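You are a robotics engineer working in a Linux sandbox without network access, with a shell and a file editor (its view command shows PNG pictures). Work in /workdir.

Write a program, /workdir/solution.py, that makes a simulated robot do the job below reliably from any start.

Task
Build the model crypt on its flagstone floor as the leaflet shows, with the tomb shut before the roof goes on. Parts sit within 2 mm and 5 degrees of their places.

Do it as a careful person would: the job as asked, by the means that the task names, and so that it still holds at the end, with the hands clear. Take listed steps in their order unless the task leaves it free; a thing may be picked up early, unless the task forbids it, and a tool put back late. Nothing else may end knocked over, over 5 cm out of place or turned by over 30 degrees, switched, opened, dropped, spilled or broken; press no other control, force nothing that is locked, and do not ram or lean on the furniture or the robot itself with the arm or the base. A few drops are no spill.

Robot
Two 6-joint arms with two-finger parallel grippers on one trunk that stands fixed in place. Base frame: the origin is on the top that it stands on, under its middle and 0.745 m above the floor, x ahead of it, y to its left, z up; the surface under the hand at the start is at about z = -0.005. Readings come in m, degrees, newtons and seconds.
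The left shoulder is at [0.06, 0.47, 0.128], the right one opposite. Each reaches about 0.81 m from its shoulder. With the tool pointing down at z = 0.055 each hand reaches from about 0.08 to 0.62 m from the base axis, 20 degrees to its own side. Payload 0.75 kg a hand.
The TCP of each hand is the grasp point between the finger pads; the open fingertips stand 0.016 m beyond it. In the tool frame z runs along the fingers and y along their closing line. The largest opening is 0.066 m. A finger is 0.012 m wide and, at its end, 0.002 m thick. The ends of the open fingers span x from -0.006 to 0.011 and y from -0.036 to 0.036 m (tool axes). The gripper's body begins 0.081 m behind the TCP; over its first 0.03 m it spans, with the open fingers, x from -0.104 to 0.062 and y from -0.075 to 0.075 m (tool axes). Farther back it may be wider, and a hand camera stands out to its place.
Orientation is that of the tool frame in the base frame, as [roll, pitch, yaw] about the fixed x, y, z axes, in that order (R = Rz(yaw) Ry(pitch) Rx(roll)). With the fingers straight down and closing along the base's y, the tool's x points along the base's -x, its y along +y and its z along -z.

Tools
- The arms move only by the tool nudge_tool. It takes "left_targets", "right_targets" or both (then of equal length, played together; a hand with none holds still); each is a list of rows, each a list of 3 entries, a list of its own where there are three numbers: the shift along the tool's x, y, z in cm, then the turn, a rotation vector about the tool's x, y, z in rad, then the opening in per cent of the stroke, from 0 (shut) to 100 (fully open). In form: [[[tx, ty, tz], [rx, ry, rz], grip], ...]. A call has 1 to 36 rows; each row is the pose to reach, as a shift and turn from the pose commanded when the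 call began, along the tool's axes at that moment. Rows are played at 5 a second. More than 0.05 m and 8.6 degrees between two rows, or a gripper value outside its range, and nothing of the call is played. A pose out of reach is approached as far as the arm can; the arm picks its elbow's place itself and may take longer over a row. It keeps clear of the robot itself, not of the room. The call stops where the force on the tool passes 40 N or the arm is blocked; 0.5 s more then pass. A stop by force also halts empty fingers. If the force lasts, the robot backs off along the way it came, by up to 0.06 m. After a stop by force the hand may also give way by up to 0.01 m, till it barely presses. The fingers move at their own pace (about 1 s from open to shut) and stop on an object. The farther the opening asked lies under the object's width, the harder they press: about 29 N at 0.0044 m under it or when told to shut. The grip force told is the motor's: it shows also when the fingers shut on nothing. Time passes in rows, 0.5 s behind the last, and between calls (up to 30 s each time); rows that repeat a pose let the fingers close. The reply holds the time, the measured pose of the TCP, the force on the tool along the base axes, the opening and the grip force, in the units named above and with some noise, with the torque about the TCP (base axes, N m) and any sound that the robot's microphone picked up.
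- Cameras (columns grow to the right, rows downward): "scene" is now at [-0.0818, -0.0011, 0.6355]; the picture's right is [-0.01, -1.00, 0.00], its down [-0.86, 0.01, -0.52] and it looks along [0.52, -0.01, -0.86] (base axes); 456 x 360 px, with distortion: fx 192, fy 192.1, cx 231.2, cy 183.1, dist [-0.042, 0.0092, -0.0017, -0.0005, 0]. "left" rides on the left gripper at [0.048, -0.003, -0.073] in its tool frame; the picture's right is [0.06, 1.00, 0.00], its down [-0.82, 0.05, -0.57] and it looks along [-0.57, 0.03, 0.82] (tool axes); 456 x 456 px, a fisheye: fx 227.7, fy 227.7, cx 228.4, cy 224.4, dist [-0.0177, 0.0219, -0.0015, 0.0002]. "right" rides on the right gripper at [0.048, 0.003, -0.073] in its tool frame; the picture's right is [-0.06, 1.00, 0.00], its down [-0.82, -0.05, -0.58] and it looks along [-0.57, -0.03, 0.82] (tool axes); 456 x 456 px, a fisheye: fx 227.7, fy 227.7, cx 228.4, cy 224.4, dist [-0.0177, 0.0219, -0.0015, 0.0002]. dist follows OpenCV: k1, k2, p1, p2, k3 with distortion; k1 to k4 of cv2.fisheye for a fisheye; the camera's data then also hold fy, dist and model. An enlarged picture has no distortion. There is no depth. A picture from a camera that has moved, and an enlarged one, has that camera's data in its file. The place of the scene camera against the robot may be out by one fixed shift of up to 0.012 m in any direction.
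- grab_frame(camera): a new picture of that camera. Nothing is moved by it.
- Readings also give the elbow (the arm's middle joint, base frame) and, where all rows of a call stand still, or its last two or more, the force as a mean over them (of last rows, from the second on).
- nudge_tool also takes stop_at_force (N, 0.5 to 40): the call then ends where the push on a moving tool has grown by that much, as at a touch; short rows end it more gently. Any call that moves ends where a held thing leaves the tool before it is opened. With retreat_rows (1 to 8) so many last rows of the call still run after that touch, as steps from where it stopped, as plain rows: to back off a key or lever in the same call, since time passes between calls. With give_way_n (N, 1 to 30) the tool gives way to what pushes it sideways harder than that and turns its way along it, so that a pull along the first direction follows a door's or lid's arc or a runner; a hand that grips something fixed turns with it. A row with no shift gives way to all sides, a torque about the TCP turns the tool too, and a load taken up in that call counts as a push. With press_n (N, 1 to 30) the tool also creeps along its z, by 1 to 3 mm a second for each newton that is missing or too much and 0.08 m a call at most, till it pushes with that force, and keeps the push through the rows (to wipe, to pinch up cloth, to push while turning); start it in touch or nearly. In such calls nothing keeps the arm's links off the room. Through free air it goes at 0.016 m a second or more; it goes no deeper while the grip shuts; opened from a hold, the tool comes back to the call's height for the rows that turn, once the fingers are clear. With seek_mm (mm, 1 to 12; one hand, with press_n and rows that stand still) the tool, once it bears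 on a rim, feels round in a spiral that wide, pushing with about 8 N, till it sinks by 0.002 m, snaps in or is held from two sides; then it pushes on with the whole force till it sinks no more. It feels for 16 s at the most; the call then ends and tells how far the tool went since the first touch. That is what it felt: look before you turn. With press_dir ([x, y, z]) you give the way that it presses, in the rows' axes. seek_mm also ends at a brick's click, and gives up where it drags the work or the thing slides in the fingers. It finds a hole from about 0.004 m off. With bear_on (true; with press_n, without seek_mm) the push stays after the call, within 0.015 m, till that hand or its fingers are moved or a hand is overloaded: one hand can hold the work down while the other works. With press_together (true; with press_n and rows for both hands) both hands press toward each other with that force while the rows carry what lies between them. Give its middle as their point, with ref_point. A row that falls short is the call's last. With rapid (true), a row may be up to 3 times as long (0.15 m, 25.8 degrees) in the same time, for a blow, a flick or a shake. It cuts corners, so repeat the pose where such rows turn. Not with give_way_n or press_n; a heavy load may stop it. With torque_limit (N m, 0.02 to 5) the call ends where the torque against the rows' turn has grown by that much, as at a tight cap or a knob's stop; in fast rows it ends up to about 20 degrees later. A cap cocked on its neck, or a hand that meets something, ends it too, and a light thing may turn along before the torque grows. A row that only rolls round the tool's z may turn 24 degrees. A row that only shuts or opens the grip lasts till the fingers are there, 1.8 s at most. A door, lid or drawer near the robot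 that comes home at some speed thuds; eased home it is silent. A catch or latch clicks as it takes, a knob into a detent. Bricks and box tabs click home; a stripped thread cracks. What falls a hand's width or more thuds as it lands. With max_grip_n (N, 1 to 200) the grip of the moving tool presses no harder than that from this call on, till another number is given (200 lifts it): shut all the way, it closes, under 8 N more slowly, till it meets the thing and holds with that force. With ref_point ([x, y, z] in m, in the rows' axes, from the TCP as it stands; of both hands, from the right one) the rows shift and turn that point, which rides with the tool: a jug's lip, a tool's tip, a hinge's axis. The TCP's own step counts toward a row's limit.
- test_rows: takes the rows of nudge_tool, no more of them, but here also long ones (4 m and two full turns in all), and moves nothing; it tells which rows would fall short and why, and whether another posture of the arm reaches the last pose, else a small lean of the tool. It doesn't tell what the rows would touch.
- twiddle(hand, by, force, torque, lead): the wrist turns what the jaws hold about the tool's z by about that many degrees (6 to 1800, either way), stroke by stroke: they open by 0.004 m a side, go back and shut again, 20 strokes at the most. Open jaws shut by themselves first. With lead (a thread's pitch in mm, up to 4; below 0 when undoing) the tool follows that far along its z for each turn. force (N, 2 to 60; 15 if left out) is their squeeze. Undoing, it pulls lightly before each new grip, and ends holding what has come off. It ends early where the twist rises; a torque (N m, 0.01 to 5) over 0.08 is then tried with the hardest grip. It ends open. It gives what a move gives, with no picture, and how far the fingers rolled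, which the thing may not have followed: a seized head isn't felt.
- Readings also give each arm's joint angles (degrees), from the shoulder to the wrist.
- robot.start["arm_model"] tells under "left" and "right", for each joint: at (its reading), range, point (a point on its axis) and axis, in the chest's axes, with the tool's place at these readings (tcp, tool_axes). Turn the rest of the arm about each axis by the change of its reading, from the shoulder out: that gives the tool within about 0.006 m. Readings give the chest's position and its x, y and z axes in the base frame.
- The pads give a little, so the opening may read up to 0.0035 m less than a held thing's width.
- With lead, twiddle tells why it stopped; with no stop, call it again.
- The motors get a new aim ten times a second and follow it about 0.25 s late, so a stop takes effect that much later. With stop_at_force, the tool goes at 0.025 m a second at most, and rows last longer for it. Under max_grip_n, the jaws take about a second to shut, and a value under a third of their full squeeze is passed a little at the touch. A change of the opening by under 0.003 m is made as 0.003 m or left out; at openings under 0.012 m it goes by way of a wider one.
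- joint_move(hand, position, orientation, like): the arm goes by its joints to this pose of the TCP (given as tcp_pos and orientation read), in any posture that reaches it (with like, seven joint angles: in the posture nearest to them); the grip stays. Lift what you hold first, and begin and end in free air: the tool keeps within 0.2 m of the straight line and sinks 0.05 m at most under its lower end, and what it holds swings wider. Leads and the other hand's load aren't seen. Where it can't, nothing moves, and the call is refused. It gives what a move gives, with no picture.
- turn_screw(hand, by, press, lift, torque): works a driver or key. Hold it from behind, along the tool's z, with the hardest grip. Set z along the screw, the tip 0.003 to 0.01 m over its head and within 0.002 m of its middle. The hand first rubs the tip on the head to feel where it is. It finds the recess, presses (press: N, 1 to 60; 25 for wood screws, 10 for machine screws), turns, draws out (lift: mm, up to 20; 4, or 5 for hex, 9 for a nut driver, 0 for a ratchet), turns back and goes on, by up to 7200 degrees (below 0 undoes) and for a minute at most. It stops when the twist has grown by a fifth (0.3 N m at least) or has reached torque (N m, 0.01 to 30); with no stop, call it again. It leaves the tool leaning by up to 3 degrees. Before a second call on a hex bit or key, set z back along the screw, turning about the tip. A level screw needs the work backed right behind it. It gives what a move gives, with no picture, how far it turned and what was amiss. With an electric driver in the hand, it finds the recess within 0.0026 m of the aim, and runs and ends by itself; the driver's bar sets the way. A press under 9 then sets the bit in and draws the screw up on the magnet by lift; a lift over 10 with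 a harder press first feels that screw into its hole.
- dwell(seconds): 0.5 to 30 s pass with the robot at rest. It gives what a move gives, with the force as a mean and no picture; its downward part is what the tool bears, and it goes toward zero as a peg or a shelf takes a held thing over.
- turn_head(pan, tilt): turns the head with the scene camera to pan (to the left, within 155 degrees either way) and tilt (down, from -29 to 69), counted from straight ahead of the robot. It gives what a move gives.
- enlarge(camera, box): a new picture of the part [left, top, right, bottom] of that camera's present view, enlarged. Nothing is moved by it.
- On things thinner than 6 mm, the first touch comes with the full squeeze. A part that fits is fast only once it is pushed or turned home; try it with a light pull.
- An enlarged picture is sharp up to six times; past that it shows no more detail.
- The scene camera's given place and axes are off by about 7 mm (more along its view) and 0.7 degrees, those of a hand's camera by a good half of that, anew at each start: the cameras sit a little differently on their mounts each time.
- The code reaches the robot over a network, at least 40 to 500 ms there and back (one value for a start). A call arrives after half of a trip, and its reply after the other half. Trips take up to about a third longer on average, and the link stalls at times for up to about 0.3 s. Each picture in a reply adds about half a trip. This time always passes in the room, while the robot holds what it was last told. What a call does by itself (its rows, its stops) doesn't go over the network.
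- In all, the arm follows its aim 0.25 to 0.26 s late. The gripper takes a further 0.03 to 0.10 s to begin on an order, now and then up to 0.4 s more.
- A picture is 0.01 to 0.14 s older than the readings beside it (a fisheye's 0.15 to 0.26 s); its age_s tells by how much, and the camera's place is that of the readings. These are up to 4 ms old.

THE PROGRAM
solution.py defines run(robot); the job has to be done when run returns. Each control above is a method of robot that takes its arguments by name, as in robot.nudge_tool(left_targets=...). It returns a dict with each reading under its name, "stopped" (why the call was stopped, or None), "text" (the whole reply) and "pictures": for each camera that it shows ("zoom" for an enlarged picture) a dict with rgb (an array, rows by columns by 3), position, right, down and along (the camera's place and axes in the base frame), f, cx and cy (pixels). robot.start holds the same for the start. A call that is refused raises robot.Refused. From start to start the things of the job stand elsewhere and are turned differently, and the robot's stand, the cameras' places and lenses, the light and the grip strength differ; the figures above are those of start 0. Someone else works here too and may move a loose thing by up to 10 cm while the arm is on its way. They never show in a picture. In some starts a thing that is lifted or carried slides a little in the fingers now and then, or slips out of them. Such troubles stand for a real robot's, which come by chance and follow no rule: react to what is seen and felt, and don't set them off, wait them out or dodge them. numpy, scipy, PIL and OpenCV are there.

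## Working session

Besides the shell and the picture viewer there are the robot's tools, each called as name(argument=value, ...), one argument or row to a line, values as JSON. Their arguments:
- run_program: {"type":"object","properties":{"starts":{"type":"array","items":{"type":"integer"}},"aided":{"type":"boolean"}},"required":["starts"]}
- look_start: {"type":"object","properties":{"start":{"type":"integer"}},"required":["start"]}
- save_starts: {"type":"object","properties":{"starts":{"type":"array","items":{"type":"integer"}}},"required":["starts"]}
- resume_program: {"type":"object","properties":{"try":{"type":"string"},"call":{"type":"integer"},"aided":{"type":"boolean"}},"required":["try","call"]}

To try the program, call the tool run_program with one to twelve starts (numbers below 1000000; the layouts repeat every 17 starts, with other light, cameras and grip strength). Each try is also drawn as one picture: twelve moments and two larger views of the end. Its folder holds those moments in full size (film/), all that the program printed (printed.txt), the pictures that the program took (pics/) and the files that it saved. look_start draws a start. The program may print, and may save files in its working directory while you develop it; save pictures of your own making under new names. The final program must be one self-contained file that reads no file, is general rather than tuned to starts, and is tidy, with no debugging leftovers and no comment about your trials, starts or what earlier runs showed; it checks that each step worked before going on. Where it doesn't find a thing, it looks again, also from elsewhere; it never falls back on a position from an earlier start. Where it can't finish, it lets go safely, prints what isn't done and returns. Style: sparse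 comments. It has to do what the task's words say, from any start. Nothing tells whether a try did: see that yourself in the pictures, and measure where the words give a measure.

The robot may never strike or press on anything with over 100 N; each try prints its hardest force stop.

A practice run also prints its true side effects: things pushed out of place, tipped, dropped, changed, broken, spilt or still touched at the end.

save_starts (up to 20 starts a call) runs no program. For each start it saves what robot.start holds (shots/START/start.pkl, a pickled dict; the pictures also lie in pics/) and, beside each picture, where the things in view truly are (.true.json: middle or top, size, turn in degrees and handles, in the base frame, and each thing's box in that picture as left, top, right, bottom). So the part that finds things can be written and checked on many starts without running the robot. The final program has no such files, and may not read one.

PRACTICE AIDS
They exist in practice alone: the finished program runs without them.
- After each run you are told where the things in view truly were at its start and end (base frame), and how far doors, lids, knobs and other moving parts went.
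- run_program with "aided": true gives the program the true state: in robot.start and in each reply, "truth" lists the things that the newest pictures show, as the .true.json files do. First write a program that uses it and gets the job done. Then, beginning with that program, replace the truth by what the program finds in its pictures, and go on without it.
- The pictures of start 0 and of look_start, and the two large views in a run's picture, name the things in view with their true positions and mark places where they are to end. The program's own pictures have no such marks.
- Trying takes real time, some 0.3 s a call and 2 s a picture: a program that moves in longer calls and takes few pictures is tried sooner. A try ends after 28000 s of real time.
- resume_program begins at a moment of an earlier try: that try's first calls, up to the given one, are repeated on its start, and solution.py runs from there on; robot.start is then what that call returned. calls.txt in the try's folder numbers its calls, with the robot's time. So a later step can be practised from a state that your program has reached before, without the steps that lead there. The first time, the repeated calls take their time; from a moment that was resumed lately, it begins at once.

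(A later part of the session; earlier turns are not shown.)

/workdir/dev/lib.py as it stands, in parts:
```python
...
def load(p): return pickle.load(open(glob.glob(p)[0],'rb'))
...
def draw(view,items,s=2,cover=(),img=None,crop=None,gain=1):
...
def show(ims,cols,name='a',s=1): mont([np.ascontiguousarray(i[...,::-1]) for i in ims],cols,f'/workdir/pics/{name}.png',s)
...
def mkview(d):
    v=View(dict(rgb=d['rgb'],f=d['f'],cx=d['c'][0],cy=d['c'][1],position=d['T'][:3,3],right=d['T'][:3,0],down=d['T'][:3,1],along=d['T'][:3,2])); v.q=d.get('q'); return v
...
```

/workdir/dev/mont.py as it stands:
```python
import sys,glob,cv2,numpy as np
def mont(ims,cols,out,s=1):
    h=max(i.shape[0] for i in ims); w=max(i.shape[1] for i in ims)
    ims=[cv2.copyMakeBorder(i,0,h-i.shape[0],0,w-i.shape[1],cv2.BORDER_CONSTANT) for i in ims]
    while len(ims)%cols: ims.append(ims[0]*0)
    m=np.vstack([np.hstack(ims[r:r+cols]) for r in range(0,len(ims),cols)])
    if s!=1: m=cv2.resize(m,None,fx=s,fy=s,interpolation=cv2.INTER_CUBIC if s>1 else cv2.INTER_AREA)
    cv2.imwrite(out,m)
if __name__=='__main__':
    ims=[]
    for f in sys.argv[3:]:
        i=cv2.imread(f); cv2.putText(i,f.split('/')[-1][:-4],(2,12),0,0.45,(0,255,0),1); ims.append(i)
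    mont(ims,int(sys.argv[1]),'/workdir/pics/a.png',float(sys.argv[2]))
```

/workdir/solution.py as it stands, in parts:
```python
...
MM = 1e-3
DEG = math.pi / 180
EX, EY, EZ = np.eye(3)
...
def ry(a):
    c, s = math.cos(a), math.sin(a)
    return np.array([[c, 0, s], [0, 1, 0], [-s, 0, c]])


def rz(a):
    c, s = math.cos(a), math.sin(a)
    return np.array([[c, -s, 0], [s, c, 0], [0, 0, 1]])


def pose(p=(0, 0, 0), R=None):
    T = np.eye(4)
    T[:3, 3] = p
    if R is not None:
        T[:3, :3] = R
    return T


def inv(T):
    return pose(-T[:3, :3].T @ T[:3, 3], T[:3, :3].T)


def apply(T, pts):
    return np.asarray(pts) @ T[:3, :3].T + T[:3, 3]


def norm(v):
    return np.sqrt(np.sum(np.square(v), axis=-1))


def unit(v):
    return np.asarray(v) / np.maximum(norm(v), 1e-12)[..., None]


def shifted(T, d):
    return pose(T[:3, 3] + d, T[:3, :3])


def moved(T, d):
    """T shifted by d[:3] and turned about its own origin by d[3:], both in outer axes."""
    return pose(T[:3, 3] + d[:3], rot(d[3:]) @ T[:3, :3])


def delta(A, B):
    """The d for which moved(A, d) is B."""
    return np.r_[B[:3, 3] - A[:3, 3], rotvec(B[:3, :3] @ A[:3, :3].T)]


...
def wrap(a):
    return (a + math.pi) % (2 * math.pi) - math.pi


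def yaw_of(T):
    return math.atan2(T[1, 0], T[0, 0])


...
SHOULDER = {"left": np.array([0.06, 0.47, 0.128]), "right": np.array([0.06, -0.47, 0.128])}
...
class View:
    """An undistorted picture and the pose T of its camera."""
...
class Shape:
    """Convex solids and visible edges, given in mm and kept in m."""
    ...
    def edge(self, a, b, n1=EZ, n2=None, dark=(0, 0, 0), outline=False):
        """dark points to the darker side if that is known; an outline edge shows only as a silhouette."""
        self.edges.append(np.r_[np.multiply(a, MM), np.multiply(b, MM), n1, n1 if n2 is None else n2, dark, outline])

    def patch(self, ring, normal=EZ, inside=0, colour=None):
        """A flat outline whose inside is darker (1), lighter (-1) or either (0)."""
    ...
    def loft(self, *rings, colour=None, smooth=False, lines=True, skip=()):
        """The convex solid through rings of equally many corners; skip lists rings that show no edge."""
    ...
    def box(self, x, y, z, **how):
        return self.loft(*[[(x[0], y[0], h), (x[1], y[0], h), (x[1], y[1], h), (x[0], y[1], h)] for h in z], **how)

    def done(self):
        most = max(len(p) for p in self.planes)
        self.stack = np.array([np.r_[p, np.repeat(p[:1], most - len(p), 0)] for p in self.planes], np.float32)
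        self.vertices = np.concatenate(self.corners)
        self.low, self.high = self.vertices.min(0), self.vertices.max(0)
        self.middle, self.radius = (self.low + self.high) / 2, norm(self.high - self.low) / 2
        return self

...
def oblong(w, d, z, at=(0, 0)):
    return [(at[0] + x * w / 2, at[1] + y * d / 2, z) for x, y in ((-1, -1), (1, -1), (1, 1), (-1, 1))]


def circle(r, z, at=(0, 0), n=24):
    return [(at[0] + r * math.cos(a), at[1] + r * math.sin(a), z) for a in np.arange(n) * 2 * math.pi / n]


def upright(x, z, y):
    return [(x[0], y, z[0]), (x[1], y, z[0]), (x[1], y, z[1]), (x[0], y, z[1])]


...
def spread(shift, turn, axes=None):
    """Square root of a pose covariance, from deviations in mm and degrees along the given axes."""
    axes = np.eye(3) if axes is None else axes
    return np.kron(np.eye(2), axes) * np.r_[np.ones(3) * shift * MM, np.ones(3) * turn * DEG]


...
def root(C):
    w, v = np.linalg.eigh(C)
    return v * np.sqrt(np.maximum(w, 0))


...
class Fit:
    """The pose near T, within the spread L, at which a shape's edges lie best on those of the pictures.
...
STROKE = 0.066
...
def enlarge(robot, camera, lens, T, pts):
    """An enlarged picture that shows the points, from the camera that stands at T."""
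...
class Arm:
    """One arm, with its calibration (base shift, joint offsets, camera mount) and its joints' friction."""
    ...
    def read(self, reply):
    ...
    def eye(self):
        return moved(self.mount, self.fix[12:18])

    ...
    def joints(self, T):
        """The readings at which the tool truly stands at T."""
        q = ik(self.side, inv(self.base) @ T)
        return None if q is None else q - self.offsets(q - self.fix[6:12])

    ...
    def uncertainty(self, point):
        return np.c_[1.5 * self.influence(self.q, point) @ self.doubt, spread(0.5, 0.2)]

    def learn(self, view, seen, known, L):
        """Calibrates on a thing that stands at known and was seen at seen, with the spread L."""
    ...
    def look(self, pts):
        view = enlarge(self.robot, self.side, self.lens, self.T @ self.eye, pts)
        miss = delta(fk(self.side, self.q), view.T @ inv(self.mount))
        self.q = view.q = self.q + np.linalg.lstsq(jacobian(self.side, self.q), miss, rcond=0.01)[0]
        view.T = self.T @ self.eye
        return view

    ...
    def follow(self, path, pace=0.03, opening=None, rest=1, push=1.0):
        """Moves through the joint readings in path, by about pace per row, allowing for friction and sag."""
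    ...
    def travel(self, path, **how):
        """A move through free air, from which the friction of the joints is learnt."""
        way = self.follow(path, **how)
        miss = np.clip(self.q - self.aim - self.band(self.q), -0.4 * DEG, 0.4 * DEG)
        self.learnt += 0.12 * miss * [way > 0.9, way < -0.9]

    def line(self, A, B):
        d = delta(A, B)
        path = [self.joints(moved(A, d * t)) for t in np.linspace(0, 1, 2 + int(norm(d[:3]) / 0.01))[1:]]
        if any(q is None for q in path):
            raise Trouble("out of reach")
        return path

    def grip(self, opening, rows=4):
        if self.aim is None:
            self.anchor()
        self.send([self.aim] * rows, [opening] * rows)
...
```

View /workdir/pics/a.png

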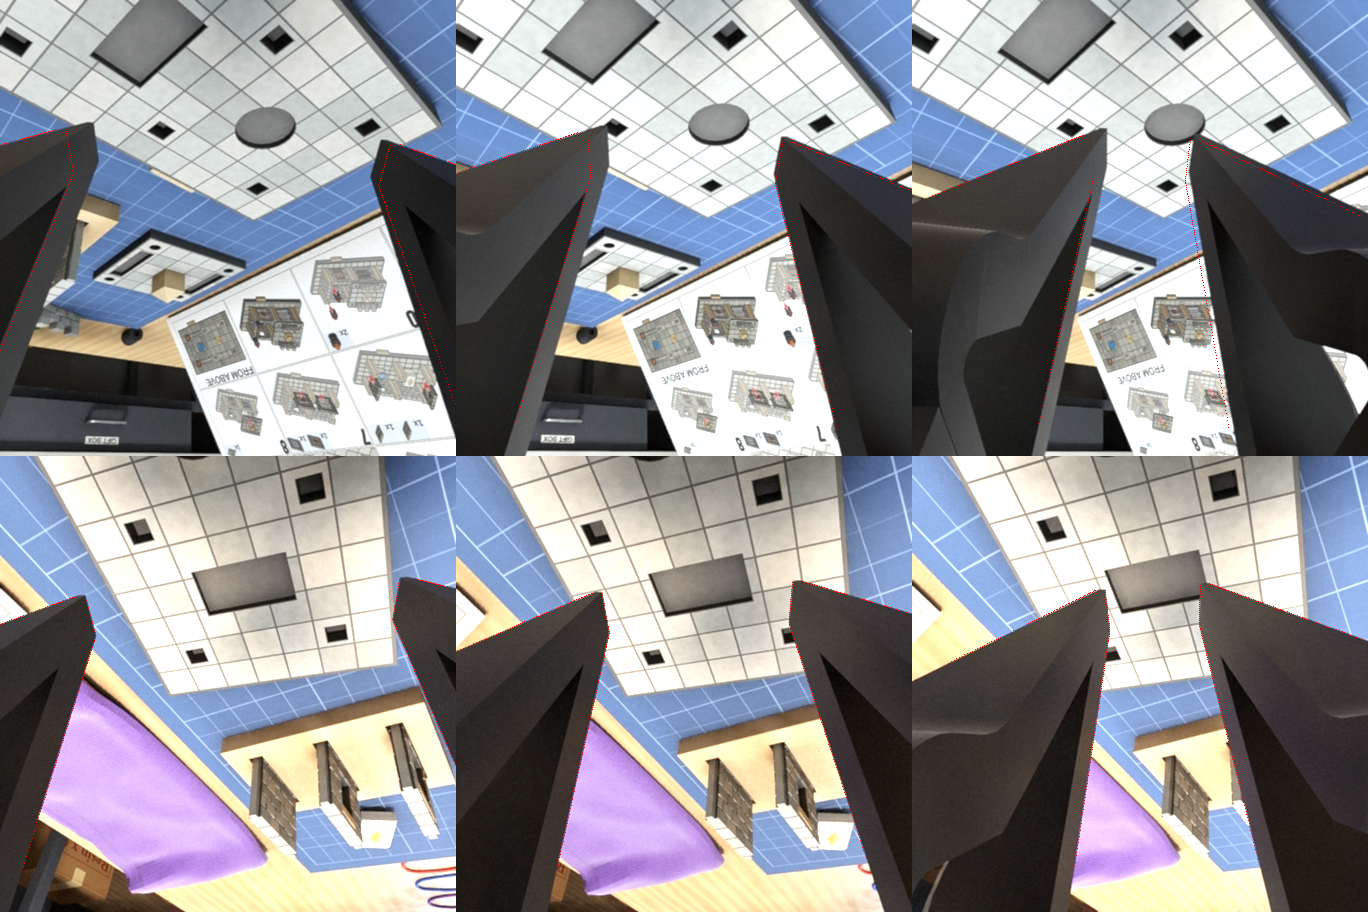

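```bash
cd /workdir
cat > src/d_parts.py <<'EOF'


# ---------------------------------------------------------------- the kit

SIDES = (-1, 1)
OPENINGS = {"plain": None, "window": (10, 18), "barred": (18, 9), "door": (13.5, 0)}


def joint(shape, a, b, normal, width=0.7):
    across = unit(np.cross(normal, np.subtract(b, a)))
    for e in SIDES:
        shape.edge(a + e * across * width / 2, b + e * across * width / 2, normal, dark=-e * across)


def floor_shape():
    s = Shape().box((-110, 110), (-70, 70), (-16, 0), colour="stone")
    s.box((22, 58), (-80, -70), (-16, -6.5), colour="sand")
    for i, j in itertools.product(range(-5, 6), range(-3, 4)):
        s.patch(oblong(18.5, 18.3, 0.3, (i * 19.636, j * 19.43)), inside=-1)
    s.edges = [e for e in s.edges if abs(abs(e[0] + e[3]) / 2 - 0.04) > 0.0112
               or abs(e[1] + e[4]) / 2 > (0.021 if e[0] < 0 else 0.0108)]
    for at in itertools.product((-80, 0, 80), (-40, 40)):
        s.patch(oblong(11.1, 11.1, 0.3, at), inside=1, colour="dark")
    s.patch(oblong(27.6, 47.6, 0.3, (-40, 0)), inside=1)
    s.patch(circle(16.75, 0.3, (40, 0)), inside=1)
    return s.done()


def tomb_shape():
    s = Shape().loft(oblong(23, 43, 0), oblong(26, 46, 2), oblong(26, 46, 20), colour="stone")
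    s.patch(oblong(18, 38, 20), inside=1)
    return s.done()


def lid_shape():
    s = Shape().loft(oblong(28, 48, 7), oblong(28, 48, 15), oblong(19, 39, 18), colour="stone")
    s.loft(oblong(14, 34, 0), oblong(17, 37, 2), oblong(17, 37, 7), skip=(2,))
    s.patch([(6, 0, 18), (0, 14.7, 18), (-6, 0, 18), (0, -14.7, 18)], inside=1, colour="gold")
    return s.done()


def well_shape():
    s = Shape().loft(circle(14.8, 0), circle(16, 1.5), circle(16, 21), circle(15, 22), smooth=True, colour="stone")
    s.patch(circle(11.9, 22), inside=1, colour="water")
    return s.done()


def pillar_shape():
    s = Shape().box((-6, 6), (-6, 6), (0, 56), lines=False, colour="sand")
    for x, y in itertools.product(SIDES, SIDES):
        s.box((x * 3.07, x * 10), (y * 3.07, y * 10), (0, 56), colour="sand")
    for R in (rz(k * math.pi / 2) for k in range(4)):
        for e, z in zip(SIDES, (0, 56)):
            s.edge(R @ (6, -3.07, z), R @ (6, 3.07, z), R @ EX, e * EZ)
            s.edge(R @ (6, e * 3.07, 0), R @ (6, e * 3.07, 56), R @ EX)
            for course in (14, 28, 42):
                joint(s, R @ (10, e * 3.07, course), R @ (10, e * 10, course), R @ EX, 0.5)
    s.loft(oblong(8, 8, -7), oblong(10, 10, -5.5), oblong(10, 10, 0), skip=(2,), colour="sand")
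    return s.loft(circle(4, 56, n=12), circle(4, 61, n=12), circle(3, 63, n=12), smooth=True, colour="sand").done()


def wall_shape(opening=None, gap=0):
    s = Shape().box((-29.3, 29.3), (-4.9, 4.9), (0, 54), colour="stone")
    for e in SIDES:
        s.box((e * 29.3, e * 33.5), (-2.5, 2.5), (0, 54), colour="stone")
        if opening:
            half, sill = opening
            s.patch(upright((-half, half), (sill, 45), e * 4.9), e * EY)
            s.patch(upright((-half - 3, half + 3), (45, 50), e * 5), e * EY, colour="sand")
        for z, x in itertools.product((9, 18, 27, 36, 45), SIDES):
            start = opening[0] + 3 if opening and z >= opening[1] else gap
            joint(s, (x * start, e * 4.9, z), (x * 29.3, e * 4.9, z), e * EY)
    for x in (-14.8, 0, 14.8):
        joint(s, (x, -4.9, 54), (x, 4.9, 54), EZ)
    return s.done()


def roof_shape():
    s = Shape().box((-52, 52), (-52, 52), (0, 10), colour="stone")
    for i, j in itertools.product(range(-2, 3), repeat=2):
        s.patch(oblong(19.5, 19.5, 10, (i * 20.5, j * 20.5)), inside=-1)
    s.edges = [e for e in s.edges if not (abs(e[0] + e[3]) < 0.025 and abs(abs(e[1] + e[4]) - 0.082) < 0.004)]
    for y in (-40, 40):
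        s.patch(oblong(57.6, 13.4, 10, (0, y)), inside=1)
        for x in (-40, 40):
            s.patch(circle(4.8, 10, (x, y), 12), inside=1, colour="dark")
    return s.loft(oblong(22, 22, 10), oblong(22, 22, 28), oblong(0.2, 0.2, 33), colour="sand").done()


def battlement_shape():
    s = Shape().loft(oblong(54, 10, 0), oblong(56, 12, 1.5), oblong(56, 12, 16), colour="stone")
    for x in (-22, 0, 22):
        s.box((x - 6, x + 6), (-6, 6), (16, 24), colour="stone")
    return s.done()


def brazier_shape():
    s = Shape().loft(circle(10, 0), circle(10, 17.5), smooth=True, skip=(1,), colour="dark")
    s.loft(circle(11, 17.5), circle(11, 22.5), smooth=True, colour="dark")
    s.patch(circle(4.8, 0, n=12), -EZ, inside=1)
    rings = [circle(r, z, n=8) for r, z in ((5, 22.5), (6.2, 30.7), (0.2, 35.7))]
    return s.loft(*rings, lines=False, colour="flame").done()


def finger_shape(width):
    s = Shape()
    for e in SIDES:
        def at(x, y, z):
            return x, e * (width / MM / 2 + y), z

        tip = [at(0.5, 0, 16), at(10.5, 0, 16), at(10.5, 1.8, 16), at(0.5, 1.8, 16)]
        s.loft(tip, [at(-23, 6.5, -49), at(23, 6.5, -49), at(23, 31, -49), at(-23, 31, -49)], lines=False)
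        s.edge(tip[0], tip[1], -EZ, dark=e * EY)
        s.edge(tip[0], at(-16.1, 4.6, -30), -EZ, dark=e * EY)
        s.edge(tip[2], at(15.6, 13.5, -10), -EZ, dark=-EX)
    return s.done()
EOF
cat > dev/exp6.py <<'EOF'
import pickle,time
np.set_printoptions(linewidth=220,suppress=True,precision=2)
U=np.r_[[MM]*3,[DEG]*3]
def run(robot):
    F=floor_shape(); tr=robot.start['truth']
    P={}
    for t in tr: P.setdefault(t['name'].split()[0 if 'wall' in t['name'] else 1],[]).append(pose(t['centre'],rz(t['yaw']*DEG)))
    FT=P['floor'][0]@pose([0,.005,.008]); out={'P':P,'FT':FT}; V=[]
    def keep(tag,v,a,X=None): V.append((tag,dict(v.__dict__,soft=None),a.T,a.width,X)); pickle.dump(dict(out,V=V),open('o.pkl','wb'))
    lens=robot.start['pictures']['scene']; ST=View(lens).T
    ball=lambda p,r: p+r*np.r_[np.eye(3),-np.eye(3)]
    def go(a,T,safe=0.17):
        q=a.joints(T)
        up=lambda T: shifted(T,[0,0,max(0,safe-T[2,3])])
        a.travel(a.line(a.T,up(a.T))+a.line(up(T),T),rest=2)
    A={h:Arm(robot,h) for h in SHOULDER}
    for h,a in A.items(): a.travel([a.joints(pose([0.39,SHOULDER[h][1],0.22],ry(math.pi)))])
    a=A['left']; az=-55
    for k,(dy,ti,ro) in enumerate(((0,20,0),(-15,30,70),(10,35,150),(15,30,-70),(0,40,-10))):
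        R=rz((az+dy)*DEG)@ry((180-ti)*DEG)@rz(ro*DEG)
        go(a,pose(FT[:3,3]-R@(np.array([0.048,0,-0.073])+unit(np.array([-0.3,0,0.95]))*.25),R))
        if k==0:
            v=a.look(apply(a.T,[[.01,-.045,.02],[-.01,.045,-.01]])); L=np.kron(np.eye(2),a.T[:3,:3])@spread(3.5,.3)
            f=Fit(finger_shape(a.width),a.T,L,[(v,())]); print('fing',f.score,delta(np.eye(4),inv(a.T)@f.T)/U); keep('fing',v,a,f.T)
            a.mount0=a.mount; d=delta(a.mount,inv(f.T)@v.T); print(d/U)
        v=a.look(ball(FT[:3,3],.13))
        L=a.uncertainty(FT[:3,3]); L=root(L@L.T); rng=np.random.default_rng(0)
        f=max((Fit(F,moved(FT,.7*L@rng.normal(size=6)*(i>0)),L*.5,[(v,())]) for i in range(25 if k<2 else 8)),key=lambda f:f.score)
        f=Fit(F,f.T,spread(5,2),[(v,())],False); print(f.score,delta(FT,f.T)/U)
        if f.score>.45: a.learn(v,f.T,FT,f.L)
    print(a.fix[12:18]/U,norm(a.doubt)[12:18]/U)
    def sight(sh,T,L,tag,r=None):
        v=a.look(ball(apply(T,sh.middle),sh.radius*1.1) if r is None else r); f=Fit(sh,T,L,[(v,[(finger_shape(a.width),a.T,1.5*MM)])])
        print('  ',tag,'%.2f'%f.score,f.n,delta(T,f.T)/U,norm(f.L)/U); keep(tag,v,a,f.T); return f.T
    def job(name,sh,T,gz,gyaw,tilt,op,goal,sym,depth):
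        print(name)
        c=[T@pose([0,0,gz*MM],rz((gyaw+k*sym)*DEG)@ry((180-tilt)*DEG))@pose([-.0055,0,-.016]) for k in range(360//sym)]
        key=lambda X: 99 if a.joints(X) is None else abs(wrap(yaw_of(X)+math.pi-a.joints(X)[0]))
        G=inv(T)@min(c,key=key)
        a.opening=STROKE; go(a,shifted(T@G,[0,0,.05]))
        T=sight(sh,T,spread(3,[1,1,2]),name+' hover')
        a.follow(a.line(a.T,T@G),.012,op*MM,2); print('   miss',delta(T@G,a.T)/U)
        T=sight(sh,T,spread(1.5,1),name+' down'); H=inv(a.T)@T
        a.grip(0,6); print('   width',a.width,a.reply['left_gripper_force'],delta(T@G,a.T)/U)
        a.follow(a.line(a.T,shifted(a.T,[0,0,.04])),.01,rest=2)
        H=inv(a.T)@sight(sh,a.T@H,spread(1.5,3),name+' held'); print('   H',delta(inv(G),H)/U)
        go(a,pose([.17,.06,.42],rz(-115*DEG)@ry(65*DEG)),.2)
        keep(name+' under',enlarge(robot,'scene',lens,ST,ball(apply(a.T@H,sh.middle),.04)),a,a.T@H)
        goal=min((FT@goal@pose(R=rz(k*sym*DEG)) for k in range(360//sym)),key=lambda X:key(X@G))
        go(a,shifted(goal@inv(H),[0,0,(depth+8)*MM]))
        for up in (2,-99):
            H=inv(a.T)@sight(sh,a.T@H,spread(1,2),name+' over'); print('   H',delta(inv(G),H)/U)
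            X=sight(F,FT,spread(1.5,.5),'floor',ball(goal[:3,3],.07))@inv(FT)@goal; print('   off',delta(X,a.T@H)/U)
            a.follow(a.line(a.T,shifted(X@inv(H),[0,0,max(depth+up,-2)*MM])),.003,rest=2); print('   off',delta(X,a.T@H)/U,a.reply['left_ft_force'])
        for rad in (1,2,3,4):
            if delta(X,a.T@H)[2]<1.5*MM: break
            C=shifted(X@inv(H),[0,0,delta(X,a.T@H)[2]-.003])
            a.follow([a.joints(shifted(C,rz(t)@EX*rad*MM)) for t in np.arange(0,6.4,.8)]+[a.joints(C)],.001*rad,rest=2); print('   wig',rad,delta(X,a.T@H)/U,a.reply['left_ft_force'])
            a.follow(a.line(a.T,shifted(X@inv(H),[0,0,-2*MM])),.003,rest=2); print('   off',delta(X,a.T@H)/U,a.reply['left_ft_force'])
        H=inv(a.T)@sight(sh,a.T@H,spread(1,2),name+' in'); print('   H',delta(inv(G),H)/U)
        a.grip(op*MM,4); a.follow(a.line(a.T,shifted(a.T,[0,0,.05])),.01,rest=2)
        sight(sh,X,spread(1,2),name+' after')
    job('tomb',tomb_shape(),P['tomb'][0]@pose([0,0,-.01]),10,90,15,40,pose([-.04,0,-.004]),180,4)
    job('well',well_shape(),P['well'][0]@pose([0,0,-.011]),11,0,15,46,pose([.04,0,-.004]),30,4)
    job('lid',lid_shape(),P['lid'][0]@pose([0,0,-.0095]),11,90,15,42,pose([-.04,0,.009]),180,7)
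    for i,x,tilt in ((2,80,20),(4,0,45)):
        job('pillar',pillar_shape(),P['pillar'][i]@pose([0,0,-.028]),36,0,tilt,34,pose([-x*MM,.04,0]),90,7)
    job('wall',wall_shape(OPENINGS['barred']),P['barred'][0]@pose([0,0,-.027]),48,0,15,24,pose([-.04,.04,0]),180,56)
    print(' '*2000)
EOF
cat src/*.py dev/exp6.py > solution.py
```

```text
(no output)
```

run_program(
  starts=[107],
  aided=true,
)

```text
start 107: the program crashed; ended at 103 s after 48 calls; force stops 0; side effects: crypt well is still touched; picture: runs/012_start107/film.png
truly, at the start (base frame, m): crypt floor middle [0.406, -0.001, 0.009], turned -94.0 degrees; crypt pillar middle [0.24, 0.271, 0.043], turned -91.0 degrees; crypt pillar middle [0.206, 0.062, 0.036], turned -177.0 degrees; crypt pillar middle [0.23, 0.121, 0.036], turned -7.0 degrees; crypt pillar middle [0.141, 0.236, 0.002], turned 80.0 degrees; crypt pillar middle [0.296, 0.121, 0.036], turned -138.0 degrees; crypt pillar middle [0.277, 0.068, 0.036], turned -173.0 degrees; plain wall middle [0.476, 0.197, 0.034], turned -91.0 degrees; window wall middle [0.342, -0.232, 0.034], turned -91.0 degrees; window wall middle [0.426, 0.197, 0.034], turned -91.0 degrees; plain wall middle [0.292, -0.232, 0.034], turned -91.0 degrees; barred wall middle [0.376, 0.198, 0.034], turned -91.0 degrees; door wall middle [0.242, -0.231, 0.034], turned -91.0 degrees; stone tomb middle [0.338, 0.333, 0.011], turned -91.0 degrees; tomb lid middle [0.443, 0.363, 0.01], turned -48.0 degrees; stone well middle [0.269, 0.382, 0.012], turned 175.0 degrees
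truly, at the end (base frame, m): crypt floor middle [0.406, -0.001, 0.009], turned -94.0 degrees; crypt pillar middle [0.24, 0.271, 0.043], turned -91.0 degrees; crypt pillar middle [0.206, 0.062, 0.036], turned -177.0 degrees; crypt pillar middle [0.23, 0.121, 0.036], turned -7.0 degrees; crypt pillar middle [0.141, 0.236, 0.002], turned 80.0 degrees; crypt pillar middle [0.296, 0.121, 0.036], turned -138.0 degrees; crypt pillar middle [0.277, 0.068, 0.036], turned -173.0 degrees; plain wall middle [0.476, 0.197, 0.034], turned -91.0 degrees; window wall middle [0.342, -0.232, 0.034], turned -91.0 degrees; window wall middle [0.426, 0.197, 0.034], turned -91.0 degrees; plain wall middle [0.292, -0.232, 0.034], turned -91.0 degrees; barred wall middle [0.376, 0.198, 0.034], turned -91.0 degrees; door wall middle [0.242, -0.231, 0.034], turned -91.0 degrees; stone tomb middle [0.414, 0.038, 0.023], turned -94.0 degrees; tomb lid middle [0.443, 0.363, 0.01], turned -48.0 degrees; stone well middle [0.161, 0.04, 0.416], turned -116.0 degrees
 1.29 -0.23 -0.22  0.2 ]
   tomb down 0.69 636 [ 0.61 -0.8  -0.46  0.18 -0.17 -0.  ] [0.06 0.06 0.06 0.17 0.07 0.07]
   width 0.0249 33.3 [ 0.82  1.82  1.19 -0.27 -0.13  0.42]
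   tomb held 0.66 539 [ 0.8   0.71  0.41  0.06 -0.33  0.23] [0.06 0.06 0.06 0.18 0.07 0.07]
   H [ 0.45  0.41  1.2  -0.46 -0.23  0.04]
   tomb over 0.64 538 [-0.48  0.24 -0.07 -0.02 -0.13  0.06] [0.06 0.06 0.06 0.17 0.07 0.08]
   H [ 0.94  0.61  1.14 -0.47 -0.37 -0.03]
   floor 0.73 700 [-0.87 -0.02 -0.81  0.01  0.13 -0.03] [0.04 0.04 0.08 0.07 0.1  0.04]
   off [-0.26 -0.45 13.24  0.03 -0.36  0.02]
   off [-1.26  0.19  4.45 -0.01  0.25 -0.07] [-1.2, 0.2, 2.6]
   tomb over 0.66 539 [-0.62 -0.38  0.25 -0.14  0.45 -0.09] [0.06 0.06 0.06 0.18 0.07 0.07]
   H [ 1.45  0.18  0.76 -0.29  0.07  0.02]
   floor 0.73 700 [-0.9  -0.34 -0.94  0.02  0.1  -0.05] [0.04 0.03 0.08 0.07 0.08 0.04]
   off [-2.36 -0.42  5.   -0.21  0.7  -0.17]
   off [ 0.45 -0.49 -0.24 -0.05 -0.28 -0.04] [4.1, -3.9, 8.5]
   tomb in 0.67 539 [ 0.36  0.07 -0.08  0.05 -0.02 -0.01] [0.06 0.06 0.06 0.18 0.07 0.07]
   H [ 1.14  0.28  0.93 -0.33  0.06  0.04]
   tomb after 0.72 636 [ 0.54 -0.16 -0.31 -0.33 -0.02 -0.04] [0.06 0.08 0.09 0.25 0.09 0.07]
well
   well hover 0.71 670 [ 1.8   0.67  1.09  0.17 -0.14 -0.88] [0.06 0.04 0.08 0.12 0.09 0.48]
   miss [ 1.53  0.31  1.25 -0.04 -0.18  0.35]
   well down 0.74 700 [ 0.75 -0.51 -0.54 -0.01 -0.04 -0.04] [0.05 0.03 0.05 0.09 0.07 0.44]
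   width 0.0305 33.3 [ 1.08  1.05  1.45 -0.03 -0.34  0.46]
   well held 0.71 700 [-0.21  0.82  0.25 -0.08  0.2   0.4 ] [0.05 0.03 0.05 0.08 0.06 0.48]
   H [ 1.43  0.28  1.38  0.06  0.37 -0.05]
Traceback (most recent call last):
  File "solution.py", line 809, in run
    job('well',well_shape(),P['well'][0]@pose([0,0,-.011]),11,0,15,46,pose([.04,0,-.004]),30,4)
    ~~~^^^^^^^^^^^^^^^^^^^^^^^^^^^^^^^^^^^^^^^^^^^^^^^^^^^^^^^^^^^^^^^^^^^^^^^^^^^^^^^^^^^^^^^^
  File "solution.py", line 795, in job
    go(a,shifted(goal@inv(H),[0,0,(depth+8)*MM]))
    ~~^^^^^^^^^^^^^^^^^^^^^^^^^^^^^^^^^^^^^^^^^^^
  File "solution.py", line 760, in go
    a.travel(a.line(a.T,up(a.T))+a.line(up(T),T),rest=2)
                                 ~~~~~~^^^^^^^^^
  File "solution.py", line 739, in line
    raise Trouble("out of reach")
<run_path>.Trouble: out of reach
```

```bash
cd /workdir; cat runs/012*/printed.txt | cut -c1-170
```

```text
fing 0.834852136532594 [-6.36  0.48  1.83  0.05 -0.01  0.14]
[ 6.33 -0.68 -1.84 -0.05  0.01 -0.14]
0.7362940724429922 [-10.67  12.27  -9.54  -1.01   7.7    4.79]
0.7571511917058822 [-5.4   0.24 -0.73 -0.31  0.03 -0.36]
0.7259682653578593 [ 1.23  1.   -0.08 -0.    0.11  0.11]
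0.7413577447160332 [ 0.02 -0.06  0.15  0.11 -0.03 -0.02]
0.6460726578178281 [ 1.33  0.64 -0.42  0.29 -0.04  0.19]
[ 4.15  0.2  -1.63  0.02 -0.    0.03] [0.34 0.44 1.88 0.07 0.07 0.3 ]
tomb
   tomb hover 0.78 636 [ 1.67  0.93 -0.29 -0.03 -0.03 -0.04] [0.06 0.07 0.09 0.22 0.09 0.06]
   miss [ 1.23  0.06  1.29 -0.23 -0.22  0.2 ]
   tomb down 0.69 636 [ 0.61 -0.8  -0.46  0.18 -0.17 -0.  ] [0.06 0.06 0.06 0.17 0.07 0.07]
   width 0.0249 33.3 [ 0.82  1.82  1.19 -0.27 -0.13  0.42]
   tomb held 0.66 539 [ 0.8   0.71  0.41  0.06 -0.33  0.23] [0.06 0.06 0.06 0.18 0.07 0.07]
   H [ 0.45  0.41  1.2  -0.46 -0.23  0.04]
   tomb over 0.64 538 [-0.48  0.24 -0.07 -0.02 -0.13  0.06] [0.06 0.06 0.06 0.17 0.07 0.08]
   H [ 0.94  0.61  1.14 -0.47 -0.37 -0.03]
   floor 0.73 700 [-0.87 -0.02 -0.81  0.01  0.13 -0.03] [0.04 0.04 0.08 0.07 0.1  0.04]
   off [-0.26 -0.45 13.24  0.03 -0.36  0.02]
   off [-1.26  0.19  4.45 -0.01  0.25 -0.07] [-1.2, 0.2, 2.6]
   tomb over 0.66 539 [-0.62 -0.38  0.25 -0.14  0.45 -0.09] [0.06 0.06 0.06 0.18 0.07 0.07]
   H [ 1.45  0.18  0.76 -0.29  0.07  0.02]
   floor 0.73 700 [-0.9  -0.34 -0.94  0.02  0.1  -0.05] [0.04 0.03 0.08 0.07 0.08 0.04]
   off [-2.36 -0.42  5.   -0.21  0.7  -0.17]
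   off [ 0.45 -0.49 -0.24 -0.05 -0.28 -0.04] [4.1, -3.9, 8.5]
   tomb in 0.67 539 [ 0.36  0.07 -0.08  0.05 -0.02 -0.01] [0.06 0.06 0.06 0.18 0.07 0.07]
   H [ 1.14  0.28  0.93 -0.33  0.06  0.04]
   tomb after 0.72 636 [ 0.54 -0.16 -0.31 -0.33 -0.02 -0.04] [0.06 0.08 0.09 0.25 0.09 0.07]
well
   well hover 0.71 670 [ 1.8   0.67  1.09  0.17 -0.14 -0.88] [0.06 0.04 0.08 0.12 0.09 0.48]
   miss [ 1.53  0.31  1.25 -0.04 -0.18  0.35]
   well down 0.74 700 [ 0.75 -0.51 -0.54 -0.01 -0.04 -0.04] [0.05 0.03 0.05 0.09 0.07 0.44]
   width 0.0305 33.3 [ 1.08  1.05  1.45 -0.03 -0.34  0.46]
   well held 0.71 700 [-0.21  0.82  0.25 -0.08  0.2   0.4 ] [0.05 0.03 0.05 0.08 0.06 0.48]
   H [ 1.43  0.28  1.38  0.06  0.37 -0.05]
Traceback (most recent call last):
  File "solution.py", line 809, in run
    job('well',well_shape(),P['well'][0]@pose([0,0,-.011]),11,0,15,46,pose([.04,0,-.004]),30,4)
    ~~~^^^^^^^^^^^^^^^^^^^^^^^^^^^^^^^^^^^^^^^^^^^^^^^^^^^^^^^^^^^^^^^^^^^^^^^^^^^^^^^^^^^^^^^^
  File "solution.py", line 795, in job
    go(a,shifted(goal@inv(H),[0,0,(depth+8)*MM]))
    ~~^^^^^^^^^^^^^^^^^^^^^^^^^^^^^^^^^^^^^^^^^^^
  File "solution.py", line 760, in go
    a.travel(a.line(a.T,up(a.T))+a.line(up(T),T),rest=2)
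                                 ~~~~~~^^^^^^^^^
  File "solution.py", line 739, in line
    raise Trouble("out of reach")
<run_path>.Trouble: out of reach
```

```bash
cd /workdir && python3 - <<'EOF'
s=open('dev/exp6.py').read()
s=s.replace("a.travel(a.line(a.T,up(a.T))+a.line(up(T),T),rest=2)","a.travel([x for x in (a.joints(up(a.T)),a.joints(up(T)),q) if x is not None],rest=2)").replace("safe=0.17","safe=0.14")
s=s.replace("H=inv(a.T)@sight(sh,a.T@H,","H=held(sh,a.T@H,")
s=s.replace("    def job(","    def held(*x):\n        T0=a.T; T=sight(*x); print('   drift',delta(T0,a.T)/U); return inv(a.T)@T\n    def job(")
s=s.replace("11,0,15,46","11,0,25,46").replace("11,90,15,42","11,90,25,42").replace("48,0,15,24","48,0,25,24")
open('dev/exp6.py','w').write(s)
EOF
cat src/*.py dev/exp6.py > solution.py
```

```text
(no output)
```

run_program(
  starts=[107],
  aided=true,
)

```text
start 107: the program ran to its end; ended at 301 s after 151 calls; force stops 0; side effects: none; picture: runs/013_start107/film.png
truly, at the start (base frame, m): crypt floor middle [0.406, -0.001, 0.009], turned -94.0 degrees; crypt pillar middle [0.24, 0.271, 0.043], turned -91.0 degrees; crypt pillar middle [0.206, 0.062, 0.036], turned -177.0 degrees; crypt pillar middle [0.23, 0.121, 0.036], turned -7.0 degrees; crypt pillar middle [0.141, 0.236, 0.002], turned 80.0 degrees; crypt pillar middle [0.296, 0.121, 0.036], turned -138.0 degrees; crypt pillar middle [0.277, 0.068, 0.036], turned -173.0 degrees; plain wall middle [0.476, 0.197, 0.034], turned -91.0 degrees; window wall middle [0.342, -0.232, 0.034], turned -91.0 degrees; window wall middle [0.426, 0.197, 0.034], turned -91.0 degrees; plain wall middle [0.292, -0.232, 0.034], turned -91.0 degrees; barred wall middle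 [0.376, 0.198, 0.034], turned -91.0 degrees; door wall middle [0.242, -0.231, 0.034], turned -91.0 degrees; stone tomb middle [0.338, 0.333, 0.011], turned -91.0 degrees; tomb lid middle [0.443, 0.363, 0.01], turned -48.0 degrees; stone well middle [0.269, 0.382, 0.012], turned 175.0 degrees
truly, at the end (base frame, m): crypt floor middle [0.406, -0.002, 0.009], turned -94.0 degrees; crypt pillar middle [0.24, 0.271, 0.043], turned -91.0 degrees; crypt pillar middle [0.206, 0.062, 0.036], turned -177.0 degrees; crypt pillar middle [0.455, 0.075, 0.044], turned 86.0 degrees; crypt pillar middle [0.141, 0.236, 0.002], turned 80.0 degrees; crypt pillar middle [0.45, -0.005, 0.044], turned -94.0 degrees; crypt pillar middle [0.277, 0.068, 0.036], turned -173.0 degrees; plain wall middle [0.476, 0.197, 0.034], turned -91.0 degrees; window wall middle [0.342, -0.232, 0.034], turned -91.0 degrees; window wall middle [0.426, 0.197, 0.034], turned -91.0 degrees; plain wall middle [0.292, -0.232, 0.034], turned -91.0 degrees; barred wall middle [0.453, 0.035, 0.044], turned -94.0 degrees; door wall middle [0.242, -0.231, 0.034], turned -91.0 degrees; stone tomb middle [0.414, 0.038, 0.023], turned -94.0 degrees; tomb lid middle [0.414, 0.037, 0.036], turned -94.0 degrees; stone well middle [0.408, -0.042, 0.024], turned 116.0 degrees
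0.51  0.44  0.14 -1.16  0.06]
   floor 0.57 700 [ 0.14 -0.47 -1.28 -0.15  0.15  0.01] [0.07 0.05 0.13 0.14 0.14 0.05]
   off [-0.57  0.26 59.44 -0.45  0.14 -0.15]
   off [-0.46 -1.67 -0.28 -0.56  0.22 -0.16] [5.4, -1.9, 10.0]
   wall in 0.30 560 [ 0.98  0.31  0.18  0.23  0.1  -2.35] [0.09 0.25 0.14 0.14 0.09 0.12]
   drift [-0.03  0.29  0.1   0.    0.05 -0.02]
   H [ 0.39  1.58  0.33  1.18 -0.92  2.14]
   wall after 0.42 431 [-1.03  0.81  0.51  1.39  0.66 -0.02] [0.14 0.19 0.27 0.16 0.14 0.11]
```

```bash
cd /workdir; cat runs/013*/printed.txt | cut -c1-150 | sed -n '/^well/,$p' | sed 's/\] \[0\.[0-9 .]*\]$/]/; s/  */ /g' | tail -n +8
```

```text
 H [0.52 0.74 0.49 0.17 0.13 0.64]
 well over 0.77 700 [-0.23 0.14 0.06 0.03 0.16 -0.05]
 drift [-0.1 -0.04 0.02 -0.05 0.08 0.01]
 H [0.7 0.74 0.36 0.23 0.24 0.67]
 floor 0.69 700 [ 0.05 -0.13 -0.71 -0. 0.06 -0.03]
 off [-1.42 -0.6 12.92 0.09 0.35 -0.35]
 off [-0.03 0.22 2.88 0.3 0.11 0.12] [1.8, -2.5, 1.7]
 well over 0.76 700 [-0.29 -0.1 -0.01 0.01 0.03 0.07]
 drift [-0.28 -0.06 0.03 -0.01 0.03 -0.04]
 H [0.69 0.73 0.42 0.18 0.26 0.57]
 floor 0.71 700 [-0.06 -0.55 -0.91 -0. 0.07 -0.06]
 off [-0.19 0.53 3.07 0.3 0.12 0.23]
 off [ 0.47 -0.29 0.28 0.14 0.14 0.21] [-0.1, 1.3, 5.2]
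 well in 0.63 700 [-0.18 -0.1 0.3 -0.13 -0.05 -0.01]
 drift [-0.23 0.04 0.35 -0.04 0.03 -0.05]
 H [0.59 0.74 0.52 0.13 0.15 0.54]
 well after 0.64 700 [0.17 0.2 0.65 0.24 0.14 0.06]
lid
 lid hover 0.61 700 [ 1.76 0.09 -0.36 0.04 0.06 -0.15]
 miss [ 1.37 -1.25 -0.16 -0.37 0.07 -0.2 ]
 lid down 0.56 700 [ 0.52 -0.32 -0.55 0.22 -0.33 -0.02]
 width 0.0269 33.0 [ 1.19 -0.25 -0.26 -0.62 0.07 0.02]
 lid held 0.53 650 [ 0.32 -1.17 0.96 0.14 0.38 -0.17]
 drift [-0.04 -0.17 0.31 0.04 -0.06 -0.05]
 H [ 0.32 0.83 -0.32 -0.55 -0.34 0.15]
 lid over 0.50 650 [-0.43 -0.04 0.07 -0.02 -0.06 -0.04]
 drift [-0.28 -0.07 0.06 -0.02 -0.04 -0.02]
 H [ 0.47 0.85 -0.4 -0.54 -0.36 0.16]
 floor 0.68 700 [-0.66 -0.05 -0.33 -0.01 0.1 -0.04]
 off [ 0.19 -1.37 15.43 -0.03 -0.06 -0.22]
 off [ 0.02 -1.17 8.21 -0.08 0.23 -0.19] [1.2, -1.2, 1.7]
 lid over 0.54 650 [ 0.1 -0.14 0.1 0.01 0.01 0.01]
 drift [ 0.12 -0.14 0.09 -0.01 -0.03 0.01]
 H [ 0.49 0.85 -0.43 -0.56 -0.32 0.16]
 floor 0.68 700 [-0.43 -0.5 -0.39 0.02 0.09 -0.03]
 off [-0.11 -0.87 8.36 -0.09 0.24 -0.19]
 off [ 0.83 -0.43 0.46 -0.16 0.08 0.16] [1.2, 0.0, 4.4]
 lid in 0.53 650 [-0.34 -0.29 0.18 -0.06 -0.02 -0.04]
 drift [-0.38 -0.27 0.19 -0.02 -0.02 -0.04]
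 H [ 0.47 0.85 -0.4 -0.52 -0.33 0.15]
 lid after 0.52 700 [ 0.49 -0.43 0.49 -0.08 -0.54 0.01]
pillar
 pillar hover 0.54 700 [ 0.86 -0.64 0.73 -0.37 0.03 -0.76]
 miss [ 0.8 -0.58 0.44 -0.1 -0. 0.15]
 pillar down 0.52 700 [-0.15 -0.22 0.19 0.81 -0.05 0.07]
 width 0.019 33.0 [ 1.36 0.03 0.19 -1. -0.07 0.12]
 pillar held 0.55 700 [0.09 0.4 0.26 0.4 1.22 0.1 ]
 drift [-0.21 0.05 0.22 0.01 0.06 -0.06]
 H [ 0.52 -0.19 0.15 1.09 1.15 -0.54]
 pillar over 0.49 700 [ 0.32 -0.08 -0.02 0.26 -0.42 -0.24]
 drift [ 0.1 -0.37 0.08 0.03 -0.01 -0.04]
 H [ 0.39 0.08 0.3 0.91 0.76 -0.26]
 floor 0.67 700 [-0.33 -0.03 -0.74 -0.01 0.07 -0.02]
 off [-0.3 -0.9 15.63 -0.02 -0.32 -0.4 ]
 off [-1.54 -1.64 7.22 -0.51 0.41 0.13] [1.3, -1.2, 2.3]
 pillar over 0.47 700 [ 0.02 -0.09 0.17 0.1 -0.23 0.19]
 drift [-0.1 -0.2 0.11 0.03 -0.02 -0.06]
 H [ 0.29 0.17 0.28 0.75 0.56 -0.47]
 floor 0.64 700 [-0.42 0.11 -0.91 -0.02 0.08 -0.03]
 off [-1.45 -1.85 7.58 -0.4 0.16 0.33]
 off [ 2.48 -3.82 7.14 -0.88 -0.86 -0.03] [0.1, -2.4, 12.3]
 wig 1 [-0.01 -2.58 7.11 -0.56 -0.23 -0.13] [6.5, -7.9, 0.2]
 off [ 2.21 -3.82 7.16 -0.86 -0.92 -0.17] [-0.4, -1.6, 12.5]
 wig 2 [ 1.75 0.15 3.53 -0.32 0.19 0.26] [8.9, -9.2, -0.6]
 off [ 1.8 -0.22 -0.65 -0.39 -0.17 0.26] [0.7, 0.8, 3.1]
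 pillar in 0.45 700 [-0.89 0.2 0.16 0.72 1.01 -0.14]
 drift [-0.3 -0.34 0.16 -0. -0.02 -0.02]
 H [ 0.89 0.67 0.06 0.18 1.63 -0.12]
 pillar after 0.44 700 [-0.67 0.49 0.05 0.28 0.16 0.24]
pillar
 pillar hover 0.46 700 [ 2.74 -0.8 0.97 -0.11 -0.6 -0.72]
 miss [ 1.16 -0.91 0.35 -0.25 0.13 0.41]
 pillar down 0.51 700 [-1.52 0.45 -0.07 0.43 0.92 -0.19]
 width 0.0193 32.9 [ 2.08 -0.77 0.14 -0.58 -0.9 0.62]
 pillar held 0.54 700 [ 0.34 -1.56 0.96 -1.52 2.18 0.4 ]
 drift [-0.35 -0.22 0.22 -0.03 -0.07 -0.17]
 H [ 0.38 -1.06 -1.16 1.95 1.39 -1.95]
 pillar over 0.50 700 [-0.26 -0.29 0.06 0.06 -0.51 -0.5 ]
 drift [-0. -0.3 -0.2 -0.07 -0.01 -0.05]
 H [ 0.39 -0.99 -1.54 2.15 0.9 -1.52]
 floor 0.46 700 [-0.5 -0.29 -0.61 -0.02 0.02 0.01]
 off [-1.37 -1.59 14.6 -0.14 -0.45 -0.73]
 off [-3.24 -1.24 7.92 -0.3 0.56 -0.06] [-5.1, 8.6, 1.7]
 pillar over 0.49 700 [ 0.01 -0.29 -0.15 0.09 0.36 0.68]
 drift [-0.11 -0.39 -0.06 -0.08 -0.02 -0.05]
 H [ 0.39 -0.8 -1.4 1.54 1.3 -1.93]
 floor 0.44 700 [-0.52 -0.66 -0.7 -0.03 -0.02 -0.01]
 off [-3.21 -1.14 7.83 -0.21 0.97 0.65]
 off [ 1.07 -4.19 8.02 -0.72 -0.56 0.02] [-1.0, -1.6, 8.5]
 wig 1 [-0.4 -1.98 8.17 -0.48 -0. 0.07] [3.0, -6.5, -0.8]
 off [ 0.94 -3.72 7.98 -0.81 -0.62 -0.2 ] [-1.4, -0.4, 8.3]
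 wig 2 [ 1.64 0.43 4.35 -0.16 0. 0.11] [5.1, -9.5, -2.2]
 off [ 1.61 0.03 0.03 -0.28 -0.01 0.17] [0.4, -1.8, 4.2]
 pillar in 0.46 700 [-0.87 -0.16 -0.21 0.61 1.33 -1.19]
 drift [-0.15 -0.42 -0.13 -0.04 -0.08 -0.04]
 H [ 1.01 -0.55 -1.92 1.99 2.74 -0.71]
 pillar after 0.51 616 [ 1.29 0.87 -1.04 0.17 0.76 0.2 ]
wall
 wall hover 0.55 449 [ 1.77 -0.18 -1.04 0.55 0.11 -0.21]
 miss [ 0.24 -1.02 1.16 -0.15 -0.31 -0.12]
 wall down 0.58 647 [ 0.26 -0.93 -0.2 -0.39 -0.18 -0.03]
 width 0.0087 33.0 [-0.06 -0.69 0.99 0.2 0.08 -0.03]
 wall held 0.61 537 [ 0.49 -0.14 0.6 -0.97 0.21 -0.19]
 drift [ 0.01 0.07 -0.22 0. 0.06 -0.02]
 H [ 0.22 0.39 0.55 0.21 -1.19 -0.06]
 wall over 0.59 537 [-0.35 -0.35 -0.27 0.44 -0.03 -0.16]
 drift [-0.31 0.05 -0.04 -0.01 0.11 -0.05]
 H [-0.03 0.5 0.92 0.17 -0.73 0.08]
 floor 0.60 700 [ 0. -0.56 -1.05 -0.16 0.13 -0.01]
 off [-0.73 1.79 63.97 0.85 -0.11 -0.21]
 off [-0.58 -0.17 58.82 0.04 0.08 -0.16] [10.4, -8.0, 1.9]
 wall over 0.61 537 [ 0.14 0.53 0.37 -0.48 0.08 0.02]
 drift [ 0.16 0.06 0.09 -0.05 0.07 -0.01]
 H [ 0.34 0.51 0.44 0.14 -1.16 0.06]
 floor 0.57 700 [ 0.14 -0.47 -1.28 -0.15 0.15 0.01]
 off [-0.57 0.26 59.44 -0.45 0.14 -0.15]
 off [-0.46 -1.67 -0.28 -0.56 0.22 -0.16] [5.4, -1.9, 10.0]
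 wall in 0.30 560 [ 0.98 0.31 0.18 0.23 0.1 -2.35]
 drift [-0.03 0.29 0.1 0. 0.05 -0.02]
 H [ 0.39 1.58 0.33 1.18 -0.92 2.14]
 wall after 0.42 431 [-1.03 0.81 0.51 1.39 0.66 -0.02]
 
```

```bash
cd /workdir/dev && rm -f ../pics/a.png
cat > t1.py <<'EOF'
from lib import *
o=load('../runs/013_start107/o.pkl')
SH=dict(tomb=tomb_shape(),well=well_shape(),lid=lid_shape(),pillar=pillar_shape(),wall=wall_shape(OPENINGS['barred']),floor=floor_shape())
tags=[v[0] for v in o['V']]; print(list(enumerate(tags))[30:])
ids=[i for i,t in enumerate(tags) if 'under' in t]; ids.pop(4); ids+=[7,37,47,48,57,58,59]
ims=[]
for i in ids:
    t,v,T,w,X=o['V'][i]; v=mkview(v); v.rgb=((v.rgb/255.)**.7*255).astype(np.uint8)
    ims.append(v.rgb if 'under' in t else draw(v,[(SH[t.split()[0]],X)],1))
show(ims,4)
EOF
python3 t1.py
```

```text
[(30, 'lid after'), (31, 'pillar hover'), (32, 'pillar down'), (33, 'pillar held'), (34, 'pillar under'), (35, 'pillar over'), (36, 'floor'), (37, 'pillar over'), (38, 'floor'), (39, 'pillar in'), (40, 'pillar after'), (41, 'pillar hover'), (42, 'pillar down'), (43, 'pillar held'), (44, 'pillar under'), (45, 'pillar over'), (46, 'floor'), (47, 'pillar over'), (48, 'floor'), (49, 'pillar in'), (50, 'pillar after'), (51, 'wall hover'), (52, 'wall down'), (53, 'wall held'), (54, 'wall under'), (55, 'wall over'), (56, 'floor'), (57, 'wall over'), (58, 'floor'), (59, 'wall in'), (60, 'wall after')]
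```

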